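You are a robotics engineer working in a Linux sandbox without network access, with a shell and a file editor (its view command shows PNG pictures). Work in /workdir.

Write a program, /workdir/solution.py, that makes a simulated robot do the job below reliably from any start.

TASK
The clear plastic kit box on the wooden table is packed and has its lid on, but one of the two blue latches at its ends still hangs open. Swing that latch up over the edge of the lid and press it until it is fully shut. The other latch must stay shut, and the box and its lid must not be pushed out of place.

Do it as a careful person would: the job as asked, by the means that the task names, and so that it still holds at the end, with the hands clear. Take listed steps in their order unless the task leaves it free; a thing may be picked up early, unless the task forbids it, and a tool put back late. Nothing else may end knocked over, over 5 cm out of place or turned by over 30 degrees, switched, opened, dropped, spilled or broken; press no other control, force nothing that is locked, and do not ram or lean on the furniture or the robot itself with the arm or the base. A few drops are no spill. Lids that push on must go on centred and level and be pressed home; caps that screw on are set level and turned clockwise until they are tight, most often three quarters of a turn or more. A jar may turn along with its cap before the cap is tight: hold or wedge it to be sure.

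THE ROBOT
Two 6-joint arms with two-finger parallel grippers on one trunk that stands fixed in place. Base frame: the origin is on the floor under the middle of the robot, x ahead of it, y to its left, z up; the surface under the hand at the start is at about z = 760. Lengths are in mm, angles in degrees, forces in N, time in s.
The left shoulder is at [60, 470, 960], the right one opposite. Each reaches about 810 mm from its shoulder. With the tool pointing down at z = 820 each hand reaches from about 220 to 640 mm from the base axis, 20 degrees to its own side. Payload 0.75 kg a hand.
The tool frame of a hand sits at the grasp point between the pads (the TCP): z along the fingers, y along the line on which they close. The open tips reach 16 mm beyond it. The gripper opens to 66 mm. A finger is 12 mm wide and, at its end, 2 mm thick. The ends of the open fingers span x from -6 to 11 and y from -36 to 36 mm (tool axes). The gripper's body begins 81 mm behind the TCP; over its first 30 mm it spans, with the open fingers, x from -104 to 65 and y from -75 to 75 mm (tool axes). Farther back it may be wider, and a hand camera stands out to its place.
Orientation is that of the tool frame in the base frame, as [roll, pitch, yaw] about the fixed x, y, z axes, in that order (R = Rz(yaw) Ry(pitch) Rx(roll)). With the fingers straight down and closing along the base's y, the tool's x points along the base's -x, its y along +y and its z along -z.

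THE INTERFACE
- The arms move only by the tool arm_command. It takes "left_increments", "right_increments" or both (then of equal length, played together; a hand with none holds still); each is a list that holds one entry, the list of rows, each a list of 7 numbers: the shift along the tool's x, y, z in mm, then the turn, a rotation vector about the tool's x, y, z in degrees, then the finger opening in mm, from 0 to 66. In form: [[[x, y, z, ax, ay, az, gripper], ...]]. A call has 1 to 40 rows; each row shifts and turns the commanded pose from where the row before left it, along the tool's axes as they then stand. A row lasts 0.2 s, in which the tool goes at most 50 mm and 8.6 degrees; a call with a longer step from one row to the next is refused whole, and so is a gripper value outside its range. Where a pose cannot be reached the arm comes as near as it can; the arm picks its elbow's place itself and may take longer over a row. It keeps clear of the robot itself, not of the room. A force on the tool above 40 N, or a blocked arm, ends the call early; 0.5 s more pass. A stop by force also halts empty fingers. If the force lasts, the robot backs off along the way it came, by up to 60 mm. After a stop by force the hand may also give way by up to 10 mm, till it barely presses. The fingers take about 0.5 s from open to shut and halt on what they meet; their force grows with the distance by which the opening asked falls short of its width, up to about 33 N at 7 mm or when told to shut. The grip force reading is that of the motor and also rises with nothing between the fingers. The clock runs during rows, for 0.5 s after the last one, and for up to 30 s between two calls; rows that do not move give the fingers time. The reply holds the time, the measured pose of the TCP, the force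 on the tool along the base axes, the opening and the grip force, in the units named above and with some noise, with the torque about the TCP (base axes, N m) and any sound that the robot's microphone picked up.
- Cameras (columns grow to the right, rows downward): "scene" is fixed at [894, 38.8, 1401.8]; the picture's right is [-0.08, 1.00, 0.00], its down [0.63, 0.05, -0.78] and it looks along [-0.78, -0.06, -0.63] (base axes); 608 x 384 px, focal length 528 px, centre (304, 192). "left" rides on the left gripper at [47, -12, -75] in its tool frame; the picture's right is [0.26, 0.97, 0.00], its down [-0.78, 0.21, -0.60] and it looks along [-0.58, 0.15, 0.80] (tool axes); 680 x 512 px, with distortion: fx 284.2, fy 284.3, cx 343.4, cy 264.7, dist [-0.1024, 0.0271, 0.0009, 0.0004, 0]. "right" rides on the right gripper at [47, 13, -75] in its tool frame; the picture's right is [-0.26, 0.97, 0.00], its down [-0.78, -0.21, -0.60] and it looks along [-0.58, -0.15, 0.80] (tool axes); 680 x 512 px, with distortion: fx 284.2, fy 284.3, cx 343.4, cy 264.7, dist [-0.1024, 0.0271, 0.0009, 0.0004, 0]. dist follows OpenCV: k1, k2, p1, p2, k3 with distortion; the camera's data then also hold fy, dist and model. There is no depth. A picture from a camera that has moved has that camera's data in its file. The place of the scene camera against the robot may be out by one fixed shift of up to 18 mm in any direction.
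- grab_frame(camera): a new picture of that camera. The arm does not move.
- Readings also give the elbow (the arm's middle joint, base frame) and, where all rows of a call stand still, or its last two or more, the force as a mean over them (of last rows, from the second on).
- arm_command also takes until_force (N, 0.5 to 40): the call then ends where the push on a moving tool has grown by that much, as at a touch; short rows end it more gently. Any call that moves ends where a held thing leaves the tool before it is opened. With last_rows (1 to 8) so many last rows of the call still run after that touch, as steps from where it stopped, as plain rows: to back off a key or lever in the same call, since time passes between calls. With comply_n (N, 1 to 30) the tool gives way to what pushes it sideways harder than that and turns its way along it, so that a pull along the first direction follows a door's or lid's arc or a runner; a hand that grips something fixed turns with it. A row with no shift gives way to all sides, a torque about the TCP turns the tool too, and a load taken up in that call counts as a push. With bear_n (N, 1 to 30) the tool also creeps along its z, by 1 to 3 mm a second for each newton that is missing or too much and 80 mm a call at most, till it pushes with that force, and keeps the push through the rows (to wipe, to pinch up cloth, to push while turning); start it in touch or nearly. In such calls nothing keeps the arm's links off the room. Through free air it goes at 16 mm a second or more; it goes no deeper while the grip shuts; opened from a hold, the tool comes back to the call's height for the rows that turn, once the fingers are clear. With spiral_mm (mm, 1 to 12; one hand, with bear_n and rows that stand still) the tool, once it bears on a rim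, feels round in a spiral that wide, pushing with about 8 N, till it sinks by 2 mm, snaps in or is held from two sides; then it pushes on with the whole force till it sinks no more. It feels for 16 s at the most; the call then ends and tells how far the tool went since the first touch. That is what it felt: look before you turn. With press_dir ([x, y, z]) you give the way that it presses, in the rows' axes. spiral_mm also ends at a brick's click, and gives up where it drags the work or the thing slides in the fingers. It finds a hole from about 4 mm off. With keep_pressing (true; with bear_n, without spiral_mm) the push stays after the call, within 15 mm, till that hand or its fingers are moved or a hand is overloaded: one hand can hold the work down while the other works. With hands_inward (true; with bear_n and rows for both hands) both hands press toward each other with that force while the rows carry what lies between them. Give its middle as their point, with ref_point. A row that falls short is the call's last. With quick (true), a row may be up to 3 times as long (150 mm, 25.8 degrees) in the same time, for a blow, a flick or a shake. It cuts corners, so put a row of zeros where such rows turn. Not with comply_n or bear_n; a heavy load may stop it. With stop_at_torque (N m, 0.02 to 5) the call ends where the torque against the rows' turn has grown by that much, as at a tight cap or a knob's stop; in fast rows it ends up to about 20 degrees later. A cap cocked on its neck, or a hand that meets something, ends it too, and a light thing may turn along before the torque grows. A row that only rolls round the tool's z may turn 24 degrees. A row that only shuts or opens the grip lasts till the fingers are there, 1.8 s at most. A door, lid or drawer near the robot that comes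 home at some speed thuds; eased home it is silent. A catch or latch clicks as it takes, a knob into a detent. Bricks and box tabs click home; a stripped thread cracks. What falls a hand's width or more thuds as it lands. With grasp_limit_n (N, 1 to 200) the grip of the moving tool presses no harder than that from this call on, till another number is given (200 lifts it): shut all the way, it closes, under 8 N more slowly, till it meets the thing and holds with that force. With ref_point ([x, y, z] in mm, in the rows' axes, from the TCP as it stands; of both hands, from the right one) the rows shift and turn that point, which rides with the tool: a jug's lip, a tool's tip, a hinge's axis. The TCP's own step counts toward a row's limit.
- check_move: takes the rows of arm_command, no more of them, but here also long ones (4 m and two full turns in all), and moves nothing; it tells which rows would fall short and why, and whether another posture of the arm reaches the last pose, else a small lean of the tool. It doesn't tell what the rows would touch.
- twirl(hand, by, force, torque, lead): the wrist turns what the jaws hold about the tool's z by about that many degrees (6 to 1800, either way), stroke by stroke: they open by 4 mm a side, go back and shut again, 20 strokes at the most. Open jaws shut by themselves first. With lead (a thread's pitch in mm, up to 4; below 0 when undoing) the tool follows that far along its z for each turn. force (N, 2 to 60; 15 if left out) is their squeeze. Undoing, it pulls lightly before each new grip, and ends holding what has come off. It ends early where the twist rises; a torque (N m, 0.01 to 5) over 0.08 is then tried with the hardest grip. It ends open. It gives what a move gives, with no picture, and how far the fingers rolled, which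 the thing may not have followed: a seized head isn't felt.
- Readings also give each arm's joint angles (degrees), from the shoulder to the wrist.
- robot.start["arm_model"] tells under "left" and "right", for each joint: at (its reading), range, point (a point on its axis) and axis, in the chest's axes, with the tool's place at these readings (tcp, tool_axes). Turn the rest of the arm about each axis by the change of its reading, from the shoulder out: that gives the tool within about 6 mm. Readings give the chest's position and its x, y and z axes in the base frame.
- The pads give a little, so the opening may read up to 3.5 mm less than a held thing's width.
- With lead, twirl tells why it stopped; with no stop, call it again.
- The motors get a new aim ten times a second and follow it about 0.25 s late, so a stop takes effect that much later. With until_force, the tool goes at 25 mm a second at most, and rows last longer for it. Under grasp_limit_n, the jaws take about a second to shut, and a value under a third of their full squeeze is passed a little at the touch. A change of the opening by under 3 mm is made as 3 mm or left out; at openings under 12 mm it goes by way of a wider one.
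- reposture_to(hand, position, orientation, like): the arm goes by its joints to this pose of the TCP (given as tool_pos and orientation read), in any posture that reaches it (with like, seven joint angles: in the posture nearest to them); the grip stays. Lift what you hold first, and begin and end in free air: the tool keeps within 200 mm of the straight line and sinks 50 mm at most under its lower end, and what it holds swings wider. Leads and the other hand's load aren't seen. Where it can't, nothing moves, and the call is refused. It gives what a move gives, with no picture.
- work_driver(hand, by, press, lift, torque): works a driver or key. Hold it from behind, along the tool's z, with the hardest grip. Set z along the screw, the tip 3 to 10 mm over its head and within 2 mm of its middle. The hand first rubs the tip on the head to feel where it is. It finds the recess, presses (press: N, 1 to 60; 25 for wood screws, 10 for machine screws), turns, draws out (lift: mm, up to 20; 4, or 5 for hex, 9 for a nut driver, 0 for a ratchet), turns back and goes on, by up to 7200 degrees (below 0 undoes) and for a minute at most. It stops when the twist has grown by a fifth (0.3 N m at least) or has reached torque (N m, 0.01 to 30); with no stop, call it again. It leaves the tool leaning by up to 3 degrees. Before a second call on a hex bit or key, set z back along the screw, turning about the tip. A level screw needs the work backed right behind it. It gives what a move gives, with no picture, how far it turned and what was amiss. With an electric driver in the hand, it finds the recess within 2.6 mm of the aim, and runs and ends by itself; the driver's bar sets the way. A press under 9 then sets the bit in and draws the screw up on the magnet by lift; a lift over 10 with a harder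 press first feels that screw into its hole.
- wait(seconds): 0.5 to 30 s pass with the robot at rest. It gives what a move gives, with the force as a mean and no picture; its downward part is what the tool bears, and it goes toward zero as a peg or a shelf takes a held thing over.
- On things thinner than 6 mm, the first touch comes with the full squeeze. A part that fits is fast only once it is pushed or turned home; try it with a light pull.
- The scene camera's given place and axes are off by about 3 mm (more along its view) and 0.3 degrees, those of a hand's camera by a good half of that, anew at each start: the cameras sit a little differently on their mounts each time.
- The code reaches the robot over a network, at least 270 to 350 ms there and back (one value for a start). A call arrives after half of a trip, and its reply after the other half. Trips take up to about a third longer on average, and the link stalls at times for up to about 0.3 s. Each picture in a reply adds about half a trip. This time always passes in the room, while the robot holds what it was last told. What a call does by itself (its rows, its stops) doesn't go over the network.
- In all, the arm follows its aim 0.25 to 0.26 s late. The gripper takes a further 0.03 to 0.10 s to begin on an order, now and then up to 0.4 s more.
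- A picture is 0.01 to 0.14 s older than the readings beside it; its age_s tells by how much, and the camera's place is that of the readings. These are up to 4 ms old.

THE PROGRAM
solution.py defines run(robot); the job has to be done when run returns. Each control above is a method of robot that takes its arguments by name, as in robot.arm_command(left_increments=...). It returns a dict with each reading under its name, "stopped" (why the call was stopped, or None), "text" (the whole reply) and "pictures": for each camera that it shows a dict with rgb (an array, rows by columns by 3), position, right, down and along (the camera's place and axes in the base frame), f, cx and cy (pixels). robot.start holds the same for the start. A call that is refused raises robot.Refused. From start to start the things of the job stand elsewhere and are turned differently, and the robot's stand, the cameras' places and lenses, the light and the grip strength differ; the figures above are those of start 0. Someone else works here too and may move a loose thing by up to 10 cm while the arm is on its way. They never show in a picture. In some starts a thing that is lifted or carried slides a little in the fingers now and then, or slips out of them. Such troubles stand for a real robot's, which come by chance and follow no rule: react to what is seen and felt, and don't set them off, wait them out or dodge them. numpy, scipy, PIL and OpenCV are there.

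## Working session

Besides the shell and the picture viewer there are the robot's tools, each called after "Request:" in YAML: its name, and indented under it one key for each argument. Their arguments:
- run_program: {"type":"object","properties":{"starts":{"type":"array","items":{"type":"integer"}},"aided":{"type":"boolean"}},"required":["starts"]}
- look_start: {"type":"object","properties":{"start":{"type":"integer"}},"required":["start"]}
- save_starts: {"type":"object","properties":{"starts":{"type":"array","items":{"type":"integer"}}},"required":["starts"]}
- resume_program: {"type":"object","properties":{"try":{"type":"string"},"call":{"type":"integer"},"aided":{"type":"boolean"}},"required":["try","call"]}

Start 0 reads:
t: 0.0
left_tool_pos: [339.8, 98.8, 1028.7]
left_orientation: [179.3, -0.5, 179.9]
left_contact_force: [-0.3, 0.2, 0.2]
left_ft_torque: [0.05, 0.01, 0.03]
left_grip_width: 66.0
left_finger_force: 0.1
left_joint angles: [53.0, 22.1, 0.0, 65.4, 0.0, 93.3, 52.8]
left_elbow: [161.0, 335.9, 1216.1]
right_tool_pos: [263.6, -120.8, 1069.7]
right_orientation: [-179.4, -0.2, 180.0]
right_contact_force: [-0.7, 0.5, -0.4]
right_ft_torque: [-0.03, -0.02, 0.0]
right_grip_width: 66.0
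right_finger_force: 0.0
right_joint angles: [59.8, 9.3, 0.0, 76.3, -0.1, 95.1, 59.8]
right_elbow: [114.2, -377.0, 1245.8]
chest position: [0.0, 0.1, 960.3]
chest axes: [[1.0, -0.0004, 0.0], [0.0004, 1.0, 0.0], [0.0, 0.0, 1.0]]
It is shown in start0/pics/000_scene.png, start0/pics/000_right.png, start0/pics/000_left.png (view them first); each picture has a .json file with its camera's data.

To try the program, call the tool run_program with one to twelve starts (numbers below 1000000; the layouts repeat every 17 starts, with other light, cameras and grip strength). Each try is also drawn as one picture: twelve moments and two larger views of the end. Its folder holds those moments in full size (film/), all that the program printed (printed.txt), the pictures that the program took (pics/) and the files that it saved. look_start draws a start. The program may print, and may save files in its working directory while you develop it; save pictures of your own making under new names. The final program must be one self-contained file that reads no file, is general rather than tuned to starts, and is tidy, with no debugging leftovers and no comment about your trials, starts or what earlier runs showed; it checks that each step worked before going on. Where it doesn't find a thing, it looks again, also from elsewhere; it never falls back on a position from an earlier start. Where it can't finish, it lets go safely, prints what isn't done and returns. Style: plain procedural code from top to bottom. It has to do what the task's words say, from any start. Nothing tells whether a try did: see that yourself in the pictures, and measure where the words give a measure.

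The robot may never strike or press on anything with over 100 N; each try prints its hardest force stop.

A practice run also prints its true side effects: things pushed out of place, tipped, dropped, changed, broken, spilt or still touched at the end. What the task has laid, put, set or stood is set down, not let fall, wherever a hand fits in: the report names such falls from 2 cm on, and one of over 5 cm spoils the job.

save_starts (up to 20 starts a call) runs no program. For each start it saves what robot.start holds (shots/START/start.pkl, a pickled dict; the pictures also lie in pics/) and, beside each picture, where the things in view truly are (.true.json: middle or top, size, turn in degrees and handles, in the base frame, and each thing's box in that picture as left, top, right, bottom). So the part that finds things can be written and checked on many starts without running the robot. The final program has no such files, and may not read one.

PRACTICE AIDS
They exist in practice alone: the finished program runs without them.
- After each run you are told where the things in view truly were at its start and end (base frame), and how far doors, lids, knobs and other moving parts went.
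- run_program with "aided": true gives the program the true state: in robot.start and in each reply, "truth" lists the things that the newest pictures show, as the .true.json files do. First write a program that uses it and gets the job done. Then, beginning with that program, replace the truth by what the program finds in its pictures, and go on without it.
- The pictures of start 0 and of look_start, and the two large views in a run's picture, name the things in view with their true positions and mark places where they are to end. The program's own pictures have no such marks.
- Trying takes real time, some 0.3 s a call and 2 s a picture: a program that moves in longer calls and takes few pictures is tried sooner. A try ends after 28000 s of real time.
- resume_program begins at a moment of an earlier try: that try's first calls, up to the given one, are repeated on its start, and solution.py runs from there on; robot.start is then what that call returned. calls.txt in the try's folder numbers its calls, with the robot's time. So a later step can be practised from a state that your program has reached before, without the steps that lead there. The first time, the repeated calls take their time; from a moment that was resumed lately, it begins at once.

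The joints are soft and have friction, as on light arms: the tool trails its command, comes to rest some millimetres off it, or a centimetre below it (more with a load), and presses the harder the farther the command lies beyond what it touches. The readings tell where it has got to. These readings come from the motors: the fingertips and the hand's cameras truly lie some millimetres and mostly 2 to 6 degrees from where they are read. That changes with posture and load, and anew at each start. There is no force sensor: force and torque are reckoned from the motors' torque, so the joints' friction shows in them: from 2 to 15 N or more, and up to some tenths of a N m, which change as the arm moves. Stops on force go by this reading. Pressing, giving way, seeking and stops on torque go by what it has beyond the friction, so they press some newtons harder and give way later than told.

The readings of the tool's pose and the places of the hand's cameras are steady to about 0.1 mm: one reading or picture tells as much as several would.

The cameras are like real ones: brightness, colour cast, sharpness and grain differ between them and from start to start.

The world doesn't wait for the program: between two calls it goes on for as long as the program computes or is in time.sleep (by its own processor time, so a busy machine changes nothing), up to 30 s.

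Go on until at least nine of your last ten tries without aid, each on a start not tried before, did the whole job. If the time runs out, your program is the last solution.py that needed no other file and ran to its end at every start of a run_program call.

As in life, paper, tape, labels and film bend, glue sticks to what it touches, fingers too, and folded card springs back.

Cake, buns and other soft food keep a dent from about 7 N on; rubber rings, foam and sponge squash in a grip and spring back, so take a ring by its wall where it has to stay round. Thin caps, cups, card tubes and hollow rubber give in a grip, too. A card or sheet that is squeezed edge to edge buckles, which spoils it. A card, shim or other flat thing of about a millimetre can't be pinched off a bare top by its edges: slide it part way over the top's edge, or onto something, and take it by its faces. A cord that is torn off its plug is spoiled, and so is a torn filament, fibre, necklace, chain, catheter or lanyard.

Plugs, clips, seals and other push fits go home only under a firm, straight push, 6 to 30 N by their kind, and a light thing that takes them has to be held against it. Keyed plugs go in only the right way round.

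```bash
cd /workdir; ls -laR . | head -50; cat start0/pics/*.json
```

```text
.:
total 16
drwxr-xr-x  4 agent agent 4096 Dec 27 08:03 .
drwxr-xr-x 22 root  root  4096 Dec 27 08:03 ..
drwxr-xr-x  2 agent agent 4096 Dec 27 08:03 pics
drwxr-xr-x  3 agent agent 4096 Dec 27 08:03 start0

./pics:
total 8
drwxr-xr-x 2 agent agent 4096 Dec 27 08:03 .
drwxr-xr-x 4 agent agent 4096 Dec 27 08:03 ..

./start0:
total 12
drwxr-xr-x 3 agent agent 4096 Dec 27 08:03 .
drwxr-xr-x 4 agent agent 4096 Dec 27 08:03 ..
drwxr-xr-x 2 agent agent 4096 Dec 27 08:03 pics

./start0/pics:
total 1112
drwxr-xr-x 2 agent agent   4096 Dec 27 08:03 .
drwxr-xr-x 3 agent agent   4096 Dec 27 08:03 ..
-rw-r--r-- 1 agent agent    272 Jan  1  1970 000_left.json
-rw-r--r-- 1 agent agent 401166 Jan  1  1970 000_left.png
-rw-r--r-- 1 agent agent    277 Jan  1  1970 000_right.json
-rw-r--r-- 1 agent agent 368181 Jan  1  1970 000_right.png
-rw-r--r-- 1 agent agent    194 Jan  1  1970 000_scene.json
-rw-r--r-- 1 agent agent 345835 Jan  1  1970 000_scene.png
{"position": [292.7, 86.3, 1105.9], "right": [-0.2544, 0.9671, 0.0127], "down": [0.7807, 0.1975, 0.593], "along": [0.5709, 0.1607, -0.8052], "f": 284.2, "cx": 343.4, "cy": 264.7, "fy": 284.3, "dist": [-0.1024, 0.0271, 0.0009, 0.0004, 0], "model": "radial", "age_s": 0.038}{"position": [215.6, -107.4, 1144.7], "right": [0.2566, 0.9664, -0.0122], "down": [0.7775, -0.1989, 0.5966], "along": [0.5742, -0.1625, -0.8025], "f": 284.2, "cx": 343.4, "cy": 264.7, "fy": 284.3, "dist": [-0.1024, 0.0271, 0.0009, 0.0004, 0], "model": "radial", "age_s": 0.022}{"position": [894.0, 38.8, 1401.8], "right": [-0.0764, 0.9971, 0.0], "down": [0.6273, 0.0481, -0.7773], "along": [-0.775, -0.0594, -0.6292], "f": 527.5, "cx": 304.0, "cy": 192.0, "age_s": 0.042}
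```

View /workdir/start0/pics/000_scene.png

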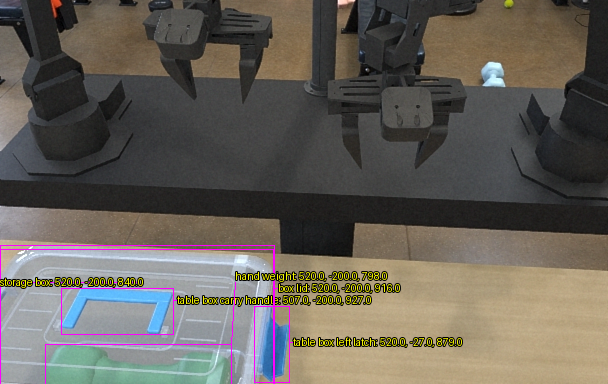

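View /workdir/start0/pics/000_right.png

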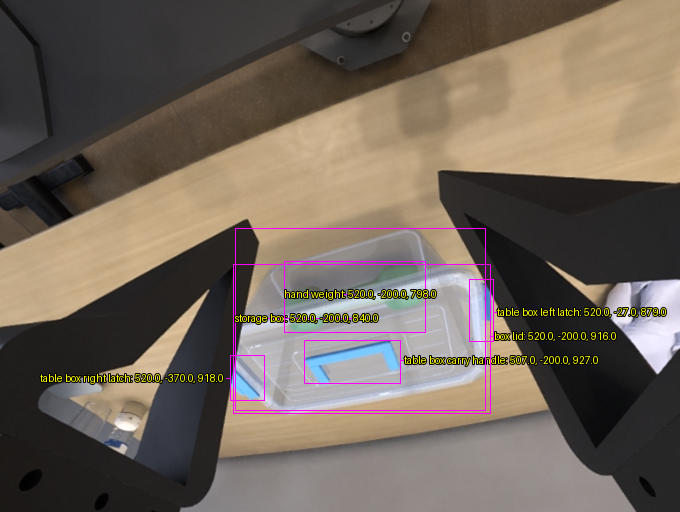

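View /workdir/start0/pics/000_left.png

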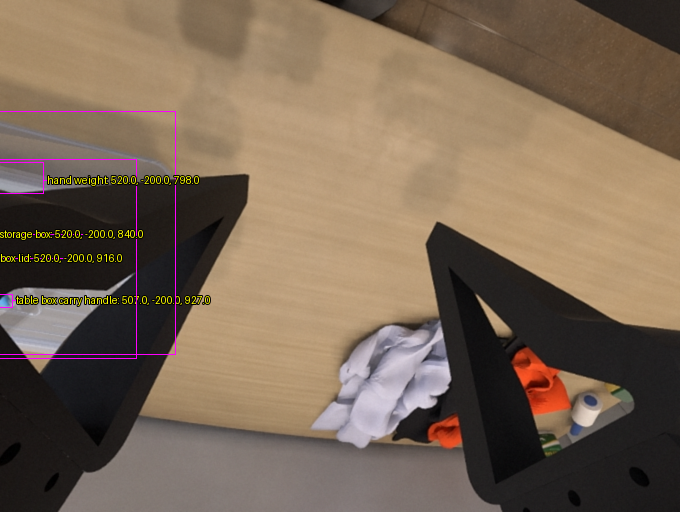

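Request:
save_starts:
  starts: [0,1,2,3,4,5,6,7,8,9,10,11,12,13,14,15,16]

```text
shots/0: start.pkl, pics/000_scene.true.json, pics/000_right.true.json, pics/000_left.true.json
shots/1: start.pkl, pics/000_scene.true.json, pics/000_right.true.json, pics/000_left.true.json
shots/2: start.pkl, pics/000_scene.true.json, pics/000_right.true.json, pics/000_left.true.json
shots/3: start.pkl, pics/000_scene.true.json, pics/000_right.true.json, pics/000_left.true.json
shots/4: start.pkl, pics/000_scene.true.json, pics/000_right.true.json, pics/000_left.true.json
shots/5: start.pkl, pics/000_scene.true.json, pics/000_right.true.json, pics/000_left.true.json
shots/6: start.pkl, pics/000_scene.true.json, pics/000_right.true.json, pics/000_left.true.json
shots/7: start.pkl, pics/000_scene.true.json, pics/000_right.true.json, pics/000_left.true.json
shots/8: start.pkl, pics/000_scene.true.json, pics/000_right.true.json, pics/000_left.true.json
shots/9: start.pkl, pics/000_scene.true.json, pics/000_right.true.json, pics/000_left.true.json
shots/10: start.pkl, pics/000_scene.true.json, pics/000_right.true.json, pics/000_left.true.json
shots/11: start.pkl, pics/000_scene.true.json, pics/000_right.true.json, pics/000_left.true.json
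shots/12: start.pkl, pics/000_scene.true.json, pics/000_right.true.json, pics/000_left.true.json
shots/13: start.pkl, pics/000_scene.true.json, pics/000_right.true.json, pics/000_left.true.json
shots/14: start.pkl, pics/000_scene.true.json, pics/000_right.true.json, pics/000_left.true.json
shots/15: start.pkl, pics/000_scene.true.json, pics/000_right.true.json, pics/000_left.true.json
shots/16: start.pkl, pics/000_scene.true.json, pics/000_right.true.json, pics/000_left.true.json
```

```bash
cd /workdir; ls -R shots/0; cat shots/0/pics/000_right.true.json; python3 -c "
import pickle,pprint
d=pickle.load(open('shots/0/start.pkl','rb'))
for k,v in d.items():
    if k=='pictures':
        for c,p in v.items(): print(c,{a:(b if a!='rgb' else b.shape) for a,b in p.items()})
    else: print(k,v)
"; nproc; python3 -V; python3 -c "import cv2,scipy,numpy;print(cv2.__version__,scipy.__version__,numpy.__version__)"; pip list 2>/dev/null
```

```text
shots/0:
pics
start.pkl

shots/0/pics:
000_left.json
000_left.png
000_left.true.json
000_right.json
000_right.png
000_right.true.json
000_scene.json
000_scene.png
000_scene.true.json
{"time_s": 0.0, "things": [{"name": "table box left latch", "centre": [520.0, -27.0, 879.0], "handles": [[520.0, -28.0, 871.0]], "moves": "turns", "axis": [-1.0, 0.0, 0.0], "pivot": [520.0, -34.0, 898.0], "now": 148.0, "shut_open": [0.0, 150.0], "box": [469, 279, 493, 341]}, {"name": "table box carry handle", "centre": [507.0, -200.0, 927.0], "handles": [[496.0, -200.0, 927.0]], "moves": "turns", "axis": [0.0, 1.0, 0.0], "pivot": [540.0, -200.0, 927.0], "now": -0.0, "shut_open": [0.0, 92.0], "box": [304, 340, 400, 383]}, {"name": "box lid", "centre": [520.0, -200.0, 916.0], "size": [336.0, 212.0, 13.0], "yaw": -90.0, "tilt": 0, "foot_top_z": [910.0, 923.0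], "box": [233, 264, 490, 413]}, {"name": "storage box", "centre": [520.0, -200.0, 840.0], "size": [326.0, 202.0, 160.0], "yaw": -90.0, "tilt": 0, "foot_top_z": [760.0, 920.0], "box": [235, 228, 485, 410]}, {"name": "hand weight", "centre": [520.0, -200.0, 798.0], "size": [224.0, 79.0, 68.0], "yaw": -90.0, "tilt": 0, "foot_top_z": [764.0, 832.0], "box": [284, 261, 425, 332]}, {"name": "table box right latch", "centre": [520.0, -370.0, 918.0], "handles": [[520.0, -375.0, 924.0]], "moves": "turns", "axis": [1.0, 0.0, 0.0], "pivot": [520.0, -366.0, 898.0], "now": -0.0, "shut_open": [0.0, 150.0], "box": [230, 355, 264, 400]}]}stopped None
text t: 0.0
left_tool_pos: [339.8, 98.8, 1028.7]
left_orientation: [179.3, -0.5, 179.9]
left_contact_force: [-0.3, 0.2, 0.2]
left_ft_torque: [0.05, 0.01, 0.03]
left_grip_width: 66.0
left_finger_force: 0.1
left_joint angles: [53.0, 22.1, 0.0, 65.4, 0.0, 93.3, 52.8]
left_elbow: [161.0, 335.9, 1216.1]
right_tool_pos: [263.6, -120.8, 1069.7]
right_orientation: [-179.4, -0.2, 180.0]
right_contact_force: [-0.7, 0.5, -0.4]
right_ft_torque: [-0.03, -0.02, 0.0]
right_grip_width: 66.0
right_finger_force: 0.0
right_joint angles: [59.8, 9.3, 0.0, 76.3, -0.1, 95.1, 59.8]
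right_elbow: [114.2, -377.0, 1245.8]
chest position: [0.0, 0.1, 960.3]
chest axes: [[1.0, -0.0004, 0.0], [0.0004, 1.0, 0.0], [0.0, 0.0, 1.0]]
t 0.0
left_tool_pos [339.8, 98.8, 1028.7]
left_orientation [179.3, -0.5, 179.9]
left_contact_force [-0.3, 0.2, 0.2]
left_ft_torque [0.05, 0.01, 0.03]
left_grip_width 66.0
left_finger_force 0.1
left_joint angles [53.0, 22.1, 0.0, 65.4, 0.0, 93.3, 52.8]
left_elbow [161.0, 335.9, 1216.1]
right_tool_pos [263.6, -120.8, 1069.7]
right_orientation [-179.4, -0.2, 180.0]
right_contact_force [-0.7, 0.5, -0.4]
right_ft_torque [-0.03, -0.02, 0.0]
right_grip_width 66.0
right_finger_force 0.0
right_joint angles [59.8, 9.3, 0.0, 76.3, -0.1, 95.1, 59.8]
right_elbow [114.2, -377.0, 1245.8]
chest position [0.0, 0.1, 960.3]
chest axes [[1.0, -0.0004, 0.0], [0.0004, 1.0, 0.0], [0.0, 0.0, 1.0]]
scene {'position': array([ 894. ,   38.8, 1401.8]), 'right': array([-0.0764,  0.9971,  0.    ]), 'down': array([ 0.6273,  0.0481, -0.7773]), 'along': array([-0.775 , -0.0594, -0.6292]), 'f': 527.5, 'cx': 304.0, 'cy': 192.0, 'age_s': 0.042, 'rgb': (384, 608, 3)}
right {'position': array([ 215.6, -107.4, 1144.7]), 'right': array([ 0.2566,  0.9664, -0.0122]), 'down': array([ 0.7775, -0.1989,  0.5966]), 'along': array([ 0.5742, -0.1625, -0.8025]), 'f': 284.2, 'cx': 343.4, 'cy': 264.7, 'fy': 284.3, 'dist': array([-0.1024,  0.0271,  0.0009,  0.0004,  0.    ]), 'model': 'radial', 'age_s': 0.022, 'rgb': (512, 680, 3)}
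left {'position': array([ 292.7,   86.3, 1105.9]), 'right': array([-0.2544,  0.9671,  0.0127]), 'down': array([0.7807, 0.1975, 0.593 ]), 'along': array([ 0.5709,  0.1607, -0.8052]), 'f': 284.2, 'cx': 343.4, 'cy': 264.7, 'fy': 284.3, 'dist': array([-0.1024,  0.0271,  0.0009,  0.0004,  0.    ]), 'model': 'radial', 'age_s': 0.038, 'rgb': (512, 680, 3)}
arm_model {'left': {'at': [52.97, 22.09, 0.0, 65.44, 0.01, 93.3, 52.85], 'range': [[-175.0, 175.0], [-104.0, 70.0], [0.0, 0.0], [2.0, 178.0], [-175.0, 175.0], [-105.0, 126.0], [-175.0, 175.0]], 'point': [[60.0, 470.0, -48.0], [60.0, 470.0, 0.0], [60.0, 470.0, 0.0], [161.2, 335.9, 255.6], [281.5, 176.4, 264.2], [341.6, 96.6, 268.6], [340.7, 97.8, 163.8]], 'axis': [[0.0, 0.0, -1.0], [0.7984, 0.6022, 0.0], [0.0, 0.0, 0.0], [0.7984, 0.6022, 0.0], [-0.6016, 0.7976, -0.0432], [0.7984, 0.6022, -0.0002], [0.0088, -0.0114, 0.9999]], 'slides': [False, False, False, False, False, False, False], 'tcp': [339.9, 98.9, 68.8], 'tool_axes': [[-1.0, 0.0014, 0.008], [0.0015, 0.9999, 0.0114], [-0.008, 0.0114, -0.9999]]}, 'right': {'at': [59.79, 9.32, 0.0, 76.3, -0.1, 95.06, 59.76], 'range': [[-175.0, 175.0], [-104.0, 70.0], [0.0, 0.0], [2.0, 178.0], [-175.0, 175.0], [-105.0, 126.0], [-175.0, 175.0]], 'point': [[60.0, -470.0, -48.1], [60.0, -470.0, 0.0], [60.0, -470.0, 0.0], [114.0, -377.2, 286.4], [214.3, -204.9, 301.7], [264.5, -118.7, 309.3], [264.0, -119.9, 204.6]], 'axis': [[0.0, 0.0, 1.0], [-0.8642, 0.5031, 0.0], [0.0, 0.0, 0.0], [-0.8642, 0.5031, 0.0], [0.5017, 0.8617, 0.0764], [-0.8641, 0.5032, -0.0017], [-0.0045, -0.0111, -0.9999]], 'slides': [False, False, False, False, False, False, False], 'tcp': [263.7, -120.9, 109.6], 'tool_axes': [[-1.0, 0.0003, 0.0037], [0.0003, 0.9999, -0.0111], [-0.0037, -0.0111, -0.9999]]}}
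2
Python 3.13.15
4.12.0 1.16.1 2.3.5
```

```bash
cd /workdir; cat > summ.py <<'E'
import json,pickle,sys,glob
for s in map(int,sys.argv[1:]):
    T={}
    for c in ['scene','left','right']:
        for t in json.load(open(f'shots/{s}/pics/000_{c}.true.json'))['things']:
            T[t['name']]=t
    d=pickle.load(open(f'shots/{s}/start.pkl','rb'))
    print('==',s,d['left_tool_pos'],d['right_tool_pos'],d['chest position'],d['scene']['position'] if 'scene' in d else d['pictures']['scene']['position'])
    for n,t in T.items():
        print('   ',n,{k:v for k,v in t.items() if k not in('name','box','moves','shut_open','tilt')})
E
python3 summ.py $(seq 0 16)
python3 - <<'E'
from PIL import Image
for k,rng in enumerate([range(0,6),range(6,12),range(12,17)]):
    W=Image.new('RGB',(3*480,6*340))
    for i,s in enumerate(rng):
        for j,c in enumerate(['scene','right','left']):
            im=Image.open(f'/workdir/shots/{s}/pics/000_{c}.png').convert('RGB'); im.thumbnail((480,340)); W.paste(im,(j*480,i*340))
    W.save(f'/workdir/pics/m{k}.png')
E
```

```text
== 0 [339.8, 98.8, 1028.7] [263.6, -120.8, 1069.7] [0.0, 0.1, 960.3] [ 894.    38.8 1401.8]
    table box left latch {'centre': [520.0, -27.0, 879.0], 'handles': [[520.0, -28.0, 871.0]], 'axis': [-1.0, 0.0, 0.0], 'pivot': [520.0, -34.0, 898.0], 'now': 148.0}
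    table box carry handle {'centre': [507.0, -200.0, 927.0], 'handles': [[496.0, -200.0, 927.0]], 'axis': [0.0, 1.0, 0.0], 'pivot': [540.0, -200.0, 927.0], 'now': -0.0}
    box lid {'centre': [520.0, -200.0, 916.0], 'size': [336.0, 212.0, 13.0], 'yaw': -90.0, 'foot_top_z': [910.0, 923.0]}
    storage box {'centre': [520.0, -200.0, 840.0], 'size': [326.0, 202.0, 160.0], 'yaw': -90.0, 'foot_top_z': [760.0, 920.0]}
    hand weight {'centre': [520.0, -200.0, 798.0], 'size': [224.0, 79.0, 68.0], 'yaw': -90.0, 'foot_top_z': [764.0, 832.0]}
    table box right latch {'centre': [520.0, -370.0, 918.0], 'handles': [[520.0, -375.0, 924.0]], 'axis': [1.0, 0.0, 0.0], 'pivot': [520.0, -366.0, 898.0], 'now': -0.0}
== 1 [263.4, 122.3, 1073.9] [327.4, -134.8, 1051.1] [0.0, -0.0, 960.0] [ 800.1  216.9 1395.5]
    table box left latch {'centre': [470.0, -27.0, 879.0], 'handles': [[470.0, -28.0, 871.0]], 'axis': [-1.0, 0.0, 0.0], 'pivot': [470.0, -34.0, 898.0], 'now': 148.0}
    table box carry handle {'centre': [457.0, -200.0, 927.0], 'handles': [[446.0, -200.0, 927.0]], 'axis': [0.0, 1.0, 0.0], 'pivot': [490.0, -200.0, 927.0], 'now': -0.0}
    box lid {'centre': [470.0, -200.0, 916.0], 'size': [336.0, 212.0, 13.0], 'yaw': -90.0, 'foot_top_z': [910.0, 923.0]}
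    storage box {'centre': [470.0, -200.0, 840.0], 'size': [326.0, 202.0, 160.0], 'yaw': -90.0, 'foot_top_z': [760.0, 920.0]}
    hand weight {'centre': [470.0, -200.0, 798.0], 'size': [224.0, 79.0, 68.0], 'yaw': -90.0, 'foot_top_z': [764.0, 832.0]}
    table box right latch {'centre': [470.0, -370.0, 918.0], 'handles': [[470.0, -375.0, 924.0]], 'axis': [1.0, 0.0, 0.0], 'pivot': [470.0, -366.0, 898.0], 'now': -0.0}
== 2 [339.9, 99.8, 1029.0] [260.3, -128.5, 1099.3] [-0.1, -0.1, 960.0] [ 837.6  189.4 1355.3]
    table box left latch {'centre': [470.0, -27.0, 879.0], 'handles': [[470.0, -28.0, 871.0]], 'axis': [-1.0, 0.0, 0.0], 'pivot': [470.0, -34.0, 898.0], 'now': 148.0}
    table box carry handle {'centre': [457.0, -200.0, 927.0], 'handles': [[446.0, -200.0, 927.0]], 'axis': [0.0, 1.0, 0.0], 'pivot': [490.0, -200.0, 927.0], 'now': -0.0}
    box lid {'centre': [470.0, -200.0, 916.0], 'size': [336.0, 212.0, 13.0], 'yaw': -90.0, 'foot_top_z': [910.0, 923.0]}
    storage box {'centre': [470.0, -200.0, 840.0], 'size': [326.0, 202.0, 160.0], 'yaw': -90.0, 'foot_top_z': [760.0, 920.0]}
    table box right latch {'centre': [470.0, -370.0, 918.0], 'handles': [[470.0, -375.0, 924.0]], 'axis': [1.0, 0.0, 0.0], 'pivot': [470.0, -366.0, 898.0], 'now': -0.0}
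    hand weight {'centre': [470.0, -200.0, 798.0], 'size': [224.0, 79.0, 68.0], 'yaw': -90.0, 'foot_top_z': [764.0, 832.0]}
== 3 [317.5, 157.0, 1030.2] [372.2, -189.7, 1030.2] [-0.1, -0.0, 960.1] [ 678.2  308.5 1446.8]
    table box left latch {'centre': [470.0, -27.0, 879.0], 'handles': [[470.0, -28.0, 871.0]], 'axis': [-1.0, 0.0, 0.0], 'pivot': [470.0, -34.0, 898.0], 'now': 148.0}
    table box carry handle {'centre': [457.0, -200.0, 927.0], 'handles': [[446.0, -200.0, 927.0]], 'axis': [0.0, 1.0, 0.0], 'pivot': [490.0, -200.0, 927.0], 'now': -0.0}
    box lid {'centre': [470.0, -200.0, 916.0], 'size': [336.0, 212.0, 13.0], 'yaw': -90.0, 'foot_top_z': [910.0, 923.0]}
    storage box {'centre': [470.0, -200.0, 840.0], 'size': [326.0, 202.0, 160.0], 'yaw': -90.0, 'foot_top_z': [760.0, 920.0]}
    table box right latch {'centre': [470.0, -370.0, 918.0], 'handles': [[470.0, -375.0, 924.0]], 'axis': [1.0, 0.0, 0.0], 'pivot': [470.0, -366.0, 898.0], 'now': -0.0}
    hand weight {'centre': [470.0, -200.0, 798.0], 'size': [224.0, 79.0, 68.0], 'yaw': -90.0, 'foot_top_z': [764.0, 832.0]}
== 4 [307.1, 177.9, 1081.2] [343.3, -84.8, 1029.0] [0.0, 0.0, 960.1] [ 795.4  343.2 1347.1]
    table box left latch {'centre': [470.0, 23.0, 879.0], 'handles': [[470.0, 22.0, 871.0]], 'axis': [-1.0, 0.0, 0.0], 'pivot': [470.0, 16.0, 898.0], 'now': 148.0}
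    table box carry handle {'centre': [457.0, -150.0, 927.0], 'handles': [[446.0, -150.0, 927.0]], 'axis': [0.0, 1.0, 0.0], 'pivot': [490.0, -150.0, 927.0], 'now': -0.0}
    box lid {'centre': [470.0, -150.0, 916.0], 'size': [336.0, 212.0, 13.0], 'yaw': -90.0, 'foot_top_z': [910.0, 923.0]}
    storage box {'centre': [470.0, -150.0, 840.0], 'size': [326.0, 202.0, 160.0], 'yaw': -90.0, 'foot_top_z': [760.0, 920.0]}
    hand weight {'centre': [470.0, -150.0, 798.0], 'size': [224.0, 79.0, 68.0], 'yaw': -90.0, 'foot_top_z': [764.0, 832.0]}
    table box right latch {'centre': [470.0, -320.0, 918.0], 'handles': [[470.0, -325.0, 924.0]], 'axis': [1.0, 0.0, 0.0], 'pivot': [470.0, -316.0, 898.0], 'now': -0.0}
== 5 [326.8, 137.0, 1057.6] [318.6, -154.4, 1054.0] [0.1, 0.2, 960.1] [ 886.1  100.2 1322.6]
    table box left latch {'centre': [470.0, -27.0, 879.0], 'handles': [[470.0, -28.0, 871.0]], 'axis': [-1.0, 0.0, 0.0], 'pivot': [470.0, -34.0, 898.0], 'now': 148.0}
    table box carry handle {'centre': [457.0, -200.0, 927.0], 'handles': [[446.0, -200.0, 927.0]], 'axis': [0.0, 1.0, 0.0], 'pivot': [490.0, -200.0, 927.0], 'now': -0.0}
    box lid {'centre': [470.0, -200.0, 916.0], 'size': [336.0, 212.0, 13.0], 'yaw': -90.0, 'foot_top_z': [910.0, 923.0]}
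    storage box {'centre': [470.0, -200.0, 840.0], 'size': [326.0, 202.0, 160.0], 'yaw': -90.0, 'foot_top_z': [760.0, 920.0]}
    table box right latch {'centre': [470.0, -370.0, 918.0], 'handles': [[470.0, -375.0, 924.0]], 'axis': [1.0, 0.0, 0.0], 'pivot': [470.0, -366.0, 898.0], 'now': -0.0}
    hand weight {'centre': [470.0, -200.0, 798.0], 'size': [224.0, 79.0, 68.0], 'yaw': -90.0, 'foot_top_z': [764.0, 832.0]}
== 6 [326.2, 137.8, 1029.4] [274.9, -91.4, 1088.1] [0.0, 0.0, 959.9] [ 762.7  161.5 1471.7]
    table box left latch {'centre': [470.0, 23.0, 879.0], 'handles': [[470.0, 22.0, 871.0]], 'axis': [-1.0, 0.0, 0.0], 'pivot': [470.0, 16.0, 898.0], 'now': 148.0}
    table box carry handle {'centre': [457.0, -150.0, 927.0], 'handles': [[446.0, -150.0, 927.0]], 'axis': [0.0, 1.0, 0.0], 'pivot': [490.0, -150.0, 927.0], 'now': -0.0}
    box lid {'centre': [470.0, -150.0, 916.0], 'size': [336.0, 212.0, 13.0], 'yaw': -90.0, 'foot_top_z': [910.0, 923.0]}
    storage box {'centre': [470.0, -150.0, 840.0], 'size': [326.0, 202.0, 160.0], 'yaw': -90.0, 'foot_top_z': [760.0, 920.0]}
    table box right latch {'centre': [470.0, -320.0, 918.0], 'handles': [[470.0, -325.0, 924.0]], 'axis': [1.0, 0.0, 0.0], 'pivot': [470.0, -316.0, 898.0], 'now': -0.0}
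    hand weight {'centre': [470.0, -150.0, 798.0], 'size': [224.0, 79.0, 68.0], 'yaw': -90.0, 'foot_top_z': [764.0, 832.0]}
== 7 [319.2, 154.3, 1064.2] [266.2, -114.8, 1084.7] [-0.0, -0.1, 960.0] [ 806.3  224.  1404.9]
    table box left latch {'centre': [470.0, -27.0, 879.0], 'handles': [[470.0, -28.0, 871.0]], 'axis': [-1.0, 0.0, 0.0], 'pivot': [470.0, -34.0, 898.0], 'now': 148.0}
    table box carry handle {'centre': [457.0, -200.0, 927.0], 'handles': [[446.0, -200.0, 927.0]], 'axis': [0.0, 1.0, 0.0], 'pivot': [490.0, -200.0, 927.0], 'now': -0.0}
    box lid {'centre': [470.0, -200.0, 916.0], 'size': [336.0, 212.0, 13.0], 'yaw': -90.0, 'foot_top_z': [910.0, 923.0]}
    storage box {'centre': [470.0, -200.0, 840.0], 'size': [326.0, 202.0, 160.0], 'yaw': -90.0, 'foot_top_z': [760.0, 920.0]}
    hand weight {'centre': [470.0, -200.0, 798.0], 'size': [224.0, 79.0, 68.0], 'yaw': -90.0, 'foot_top_z': [764.0, 832.0]}
    table box right latch {'centre': [470.0, -370.0, 918.0], 'handles': [[470.0, -375.0, 924.0]], 'axis': [1.0, 0.0, 0.0], 'pivot': [470.0, -366.0, 898.0], 'now': -0.0}
== 8 [278.5, 81.4, 1052.8] [272.5, -99.3, 1086.6] [0.1, 0.1, 960.1] [ 677.6  190.7 1519. ]
    table box left latch {'centre': [470.0, -27.0, 879.0], 'handles': [[470.0, -28.0, 871.0]], 'axis': [-1.0, 0.0, 0.0], 'pivot': [470.0, -34.0, 898.0], 'now': 148.0}
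    table box carry handle {'centre': [457.0, -200.0, 927.0], 'handles': [[446.0, -200.0, 927.0]], 'axis': [0.0, 1.0, 0.0], 'pivot': [490.0, -200.0, 927.0], 'now': -0.0}
    box lid {'centre': [470.0, -200.0, 916.0], 'size': [336.0, 212.0, 13.0], 'yaw': -90.0, 'foot_top_z': [910.0, 923.0]}
    storage box {'centre': [470.0, -200.0, 840.0], 'size': [326.0, 202.0, 160.0], 'yaw': -90.0, 'foot_top_z': [760.0, 920.0]}
    hand weight {'centre': [470.0, -200.0, 798.0], 'size': [224.0, 79.0, 68.0], 'yaw': -90.0, 'foot_top_z': [764.0, 832.0]}
    table box right latch {'centre': [470.0, -370.0, 918.0], 'handles': [[470.0, -375.0, 924.0]], 'axis': [1.0, 0.0, 0.0], 'pivot': [470.0, -366.0, 898.0], 'now': -0.0}
== 9 [269.9, 107.0, 1099.1] [337.3, -106.5, 1029.8] [0.1, -0.1, 960.1] [ 280.2  541.  1333.5]
    table box left latch {'centre': [470.0, 23.0, 879.0], 'handles': [[470.0, 22.0, 871.0]], 'axis': [-1.0, 0.0, 0.0], 'pivot': [470.0, 16.0, 898.0], 'now': 148.0}
    table box carry handle {'centre': [457.0, -150.0, 927.0], 'handles': [[446.0, -150.0, 927.0]], 'axis': [0.0, 1.0, 0.0], 'pivot': [490.0, -150.0, 927.0], 'now': -0.0}
    box lid {'centre': [470.0, -150.0, 916.0], 'size': [336.0, 212.0, 13.0], 'yaw': -90.0, 'foot_top_z': [910.0, 923.0]}
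    storage box {'centre': [470.0, -150.0, 840.0], 'size': [326.0, 202.0, 160.0], 'yaw': -90.0, 'foot_top_z': [760.0, 920.0]}
    hand weight {'centre': [470.0, -150.0, 798.0], 'size': [224.0, 79.0, 68.0], 'yaw': -90.0, 'foot_top_z': [764.0, 832.0]}
    table box right latch {'centre': [470.0, -320.0, 918.0], 'handles': [[470.0, -325.0, 924.0]], 'axis': [1.0, 0.0, 0.0], 'pivot': [470.0, -316.0, 898.0], 'now': -0.0}
== 10 [303.1, 183.9, 1124.0] [327.1, -135.0, 1029.8] [-0.0, -0.0, 959.9] [ 750.3  342.9 1459.4]
    table box left latch {'centre': [520.0, 23.0, 879.0], 'handles': [[520.0, 22.0, 871.0]], 'axis': [-1.0, 0.0, 0.0], 'pivot': [520.0, 16.0, 898.0], 'now': 148.0}
    table box carry handle {'centre': [507.0, -150.0, 927.0], 'handles': [[496.0, -150.0, 927.0]], 'axis': [0.0, 1.0, 0.0], 'pivot': [540.0, -150.0, 927.0], 'now': -0.0}
    box lid {'centre': [520.0, -150.0, 916.0], 'size': [336.0, 212.0, 13.0], 'yaw': -90.0, 'foot_top_z': [910.0, 923.0]}
    storage box {'centre': [520.0, -150.0, 840.0], 'size': [326.0, 202.0, 160.0], 'yaw': -90.0, 'foot_top_z': [760.0, 920.0]}
    table box right latch {'centre': [520.0, -320.0, 918.0], 'handles': [[520.0, -325.0, 924.0]], 'axis': [1.0, 0.0, 0.0], 'pivot': [520.0, -316.0, 898.0], 'now': -0.0}
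    hand weight {'centre': [520.0, -150.0, 798.0], 'size': [224.0, 79.0, 68.0], 'yaw': -90.0, 'foot_top_z': [764.0, 832.0]}
== 11 [275.5, 91.1, 1088.5] [261.5, -124.5, 1088.1] [-0.0, -0.1, 960.1] [ 860.5    5.8 1381.9]
    table box left latch {'centre': [470.0, -27.0, 879.0], 'handles': [[470.0, -28.0, 871.0]], 'axis': [-1.0, 0.0, 0.0], 'pivot': [470.0, -34.0, 898.0], 'now': 148.0}
    table box carry handle {'centre': [457.0, -200.0, 927.0], 'handles': [[446.0, -200.0, 927.0]], 'axis': [0.0, 1.0, 0.0], 'pivot': [490.0, -200.0, 927.0], 'now': -0.0}
    box lid {'centre': [470.0, -200.0, 916.0], 'size': [336.0, 212.0, 13.0], 'yaw': -90.0, 'foot_top_z': [910.0, 923.0]}
    storage box {'centre': [470.0, -200.0, 840.0], 'size': [326.0, 202.0, 160.0], 'yaw': -90.0, 'foot_top_z': [760.0, 920.0]}
    table box right latch {'centre': [470.0, -370.0, 918.0], 'handles': [[470.0, -375.0, 924.0]], 'axis': [1.0, 0.0, 0.0], 'pivot': [470.0, -366.0, 898.0], 'now': -0.0}
    hand weight {'centre': [470.0, -200.0, 798.0], 'size': [224.0, 79.0, 68.0], 'yaw': -90.0, 'foot_top_z': [764.0, 832.0]}
== 12 [326.0, 139.1, 1029.6] [266.8, -112.9, 1096.5] [-0.1, -0.1, 959.9] [ 747.7  -88.1 1500.5]
    table box left latch {'centre': [470.0, -27.0, 879.0], 'handles': [[470.0, -28.0, 871.0]], 'axis': [-1.0, 0.0, 0.0], 'pivot': [470.0, -34.0, 898.0], 'now': 148.0}
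    table box carry handle {'centre': [457.0, -200.0, 927.0], 'handles': [[446.0, -200.0, 927.0]], 'axis': [0.0, 1.0, 0.0], 'pivot': [490.0, -200.0, 927.0], 'now': -0.0}
    box lid {'centre': [470.0, -200.0, 916.0], 'size': [336.0, 212.0, 13.0], 'yaw': -90.0, 'foot_top_z': [910.0, 923.0]}
    storage box {'centre': [470.0, -200.0, 840.0], 'size': [326.0, 202.0, 160.0], 'yaw': -90.0, 'foot_top_z': [760.0, 920.0]}
    hand weight {'centre': [470.0, -200.0, 798.0], 'size': [224.0, 79.0, 68.0], 'yaw': -90.0, 'foot_top_z': [764.0, 832.0]}
    table box right latch {'centre': [470.0, -370.0, 918.0], 'handles': [[470.0, -375.0, 924.0]], 'axis': [1.0, 0.0, 0.0], 'pivot': [470.0, -366.0, 898.0], 'now': -0.0}
== 13 [269.9, 107.6, 1098.8] [268.3, -109.6, 1064.6] [-0.0, 0.1, 960.0] [ 744.7  118.1 1495.8]
    table box left latch {'centre': [470.0, 23.0, 879.0], 'handles': [[470.0, 22.0, 871.0]], 'axis': [-1.0, 0.0, 0.0], 'pivot': [470.0, 16.0, 898.0], 'now': 148.0}
    table box carry handle {'centre': [457.0, -150.0, 927.0], 'handles': [[446.0, -150.0, 927.0]], 'axis': [0.0, 1.0, 0.0], 'pivot': [490.0, -150.0, 927.0], 'now': -0.0}
    box lid {'centre': [470.0, -150.0, 916.0], 'size': [336.0, 212.0, 13.0], 'yaw': -90.0, 'foot_top_z': [910.0, 923.0]}
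    storage box {'centre': [470.0, -150.0, 840.0], 'size': [326.0, 202.0, 160.0], 'yaw': -90.0, 'foot_top_z': [760.0, 920.0]}
    table box right latch {'centre': [470.0, -320.0, 918.0], 'handles': [[470.0, -325.0, 924.0]], 'axis': [1.0, 0.0, 0.0], 'pivot': [470.0, -316.0, 898.0], 'now': -0.0}
    hand weight {'centre': [470.0, -150.0, 798.0], 'size': [224.0, 79.0, 68.0], 'yaw': -90.0, 'foot_top_z': [764.0, 832.0]}
== 14 [261.9, 125.4, 1079.8] [270.7, -103.8, 1097.2] [0.1, 0.1, 959.9] [ 778.1  300.3 1433.3]
    table box left latch {'centre': [520.0, 23.0, 879.0], 'handles': [[520.0, 22.0, 871.0]], 'axis': [-1.0, 0.0, 0.0], 'pivot': [520.0, 16.0, 898.0], 'now': 148.0}
    table box carry handle {'centre': [507.0, -150.0, 927.0], 'handles': [[496.0, -150.0, 927.0]], 'axis': [0.0, 1.0, 0.0], 'pivot': [540.0, -150.0, 927.0], 'now': -0.0}
    box lid {'centre': [520.0, -150.0, 916.0], 'size': [336.0, 212.0, 13.0], 'yaw': -90.0, 'foot_top_z': [910.0, 923.0]}
    storage box {'centre': [520.0, -150.0, 840.0], 'size': [326.0, 202.0, 160.0], 'yaw': -90.0, 'foot_top_z': [760.0, 920.0]}
    table box right latch {'centre': [520.0, -320.0, 918.0], 'handles': [[520.0, -325.0, 924.0]], 'axis': [1.0, 0.0, 0.0], 'pivot': [520.0, -316.0, 898.0], 'now': -0.0}
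    hand weight {'centre': [520.0, -150.0, 798.0], 'size': [224.0, 79.0, 68.0], 'yaw': -90.0, 'foot_top_z': [764.0, 832.0]}
== 15 [279.4, 79.7, 1073.4] [315.7, -161.4, 1096.6] [0.2, -0.0, 960.1] [ 751.8  168.1 1495.5]
    table box left latch {'centre': [520.0, -27.0, 879.0], 'handles': [[520.0, -28.0, 871.0]], 'axis': [-1.0, 0.0, 0.0], 'pivot': [520.0, -34.0, 898.0], 'now': 148.0}
    table box carry handle {'centre': [507.0, -200.0, 927.0], 'handles': [[496.0, -200.0, 927.0]], 'axis': [0.0, 1.0, 0.0], 'pivot': [540.0, -200.0, 927.0], 'now': -0.0}
    box lid {'centre': [520.0, -200.0, 916.0], 'size': [336.0, 212.0, 13.0], 'yaw': -90.0, 'foot_top_z': [910.0, 923.0]}
    storage box {'centre': [520.0, -200.0, 840.0], 'size': [326.0, 202.0, 160.0], 'yaw': -90.0, 'foot_top_z': [760.0, 920.0]}
    table box right latch {'centre': [520.0, -370.0, 918.0], 'handles': [[520.0, -375.0, 924.0]], 'axis': [1.0, 0.0, 0.0], 'pivot': [520.0, -366.0, 898.0], 'now': -0.0}
    hand weight {'centre': [520.0, -200.0, 798.0], 'size': [224.0, 79.0, 68.0], 'yaw': -90.0, 'foot_top_z': [764.0, 832.0]}
== 16 [269.7, 108.0, 1093.9] [320.0, -151.7, 1069.0] [0.1, 0.0, 959.9] [ 741.9   86.5 1496.7]
    table box left latch {'centre': [470.0, -27.0, 879.0], 'handles': [[470.0, -28.0, 871.0]], 'axis': [-1.0, 0.0, 0.0], 'pivot': [470.0, -34.0, 898.0], 'now': 148.0}
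    table box carry handle {'centre': [457.0, -200.0, 927.0], 'handles': [[446.0, -200.0, 927.0]], 'axis': [0.0, 1.0, 0.0], 'pivot': [490.0, -200.0, 927.0], 'now': -0.0}
    box lid {'centre': [470.0, -200.0, 916.0], 'size': [336.0, 212.0, 13.0], 'yaw': -90.0, 'foot_top_z': [910.0, 923.0]}
    storage box {'centre': [470.0, -200.0, 840.0], 'size': [326.0, 202.0, 160.0], 'yaw': -90.0, 'foot_top_z': [760.0, 920.0]}
    table box right latch {'centre': [470.0, -370.0, 918.0], 'handles': [[470.0, -375.0, 924.0]], 'axis': [1.0, 0.0, 0.0], 'pivot': [470.0, -366.0, 898.0], 'now': -0.0}
    hand weight {'centre': [470.0, -200.0, 798.0], 'size': [224.0, 79.0, 68.0], 'yaw': -90.0, 'foot_top_z': [764.0, 832.0]}
```

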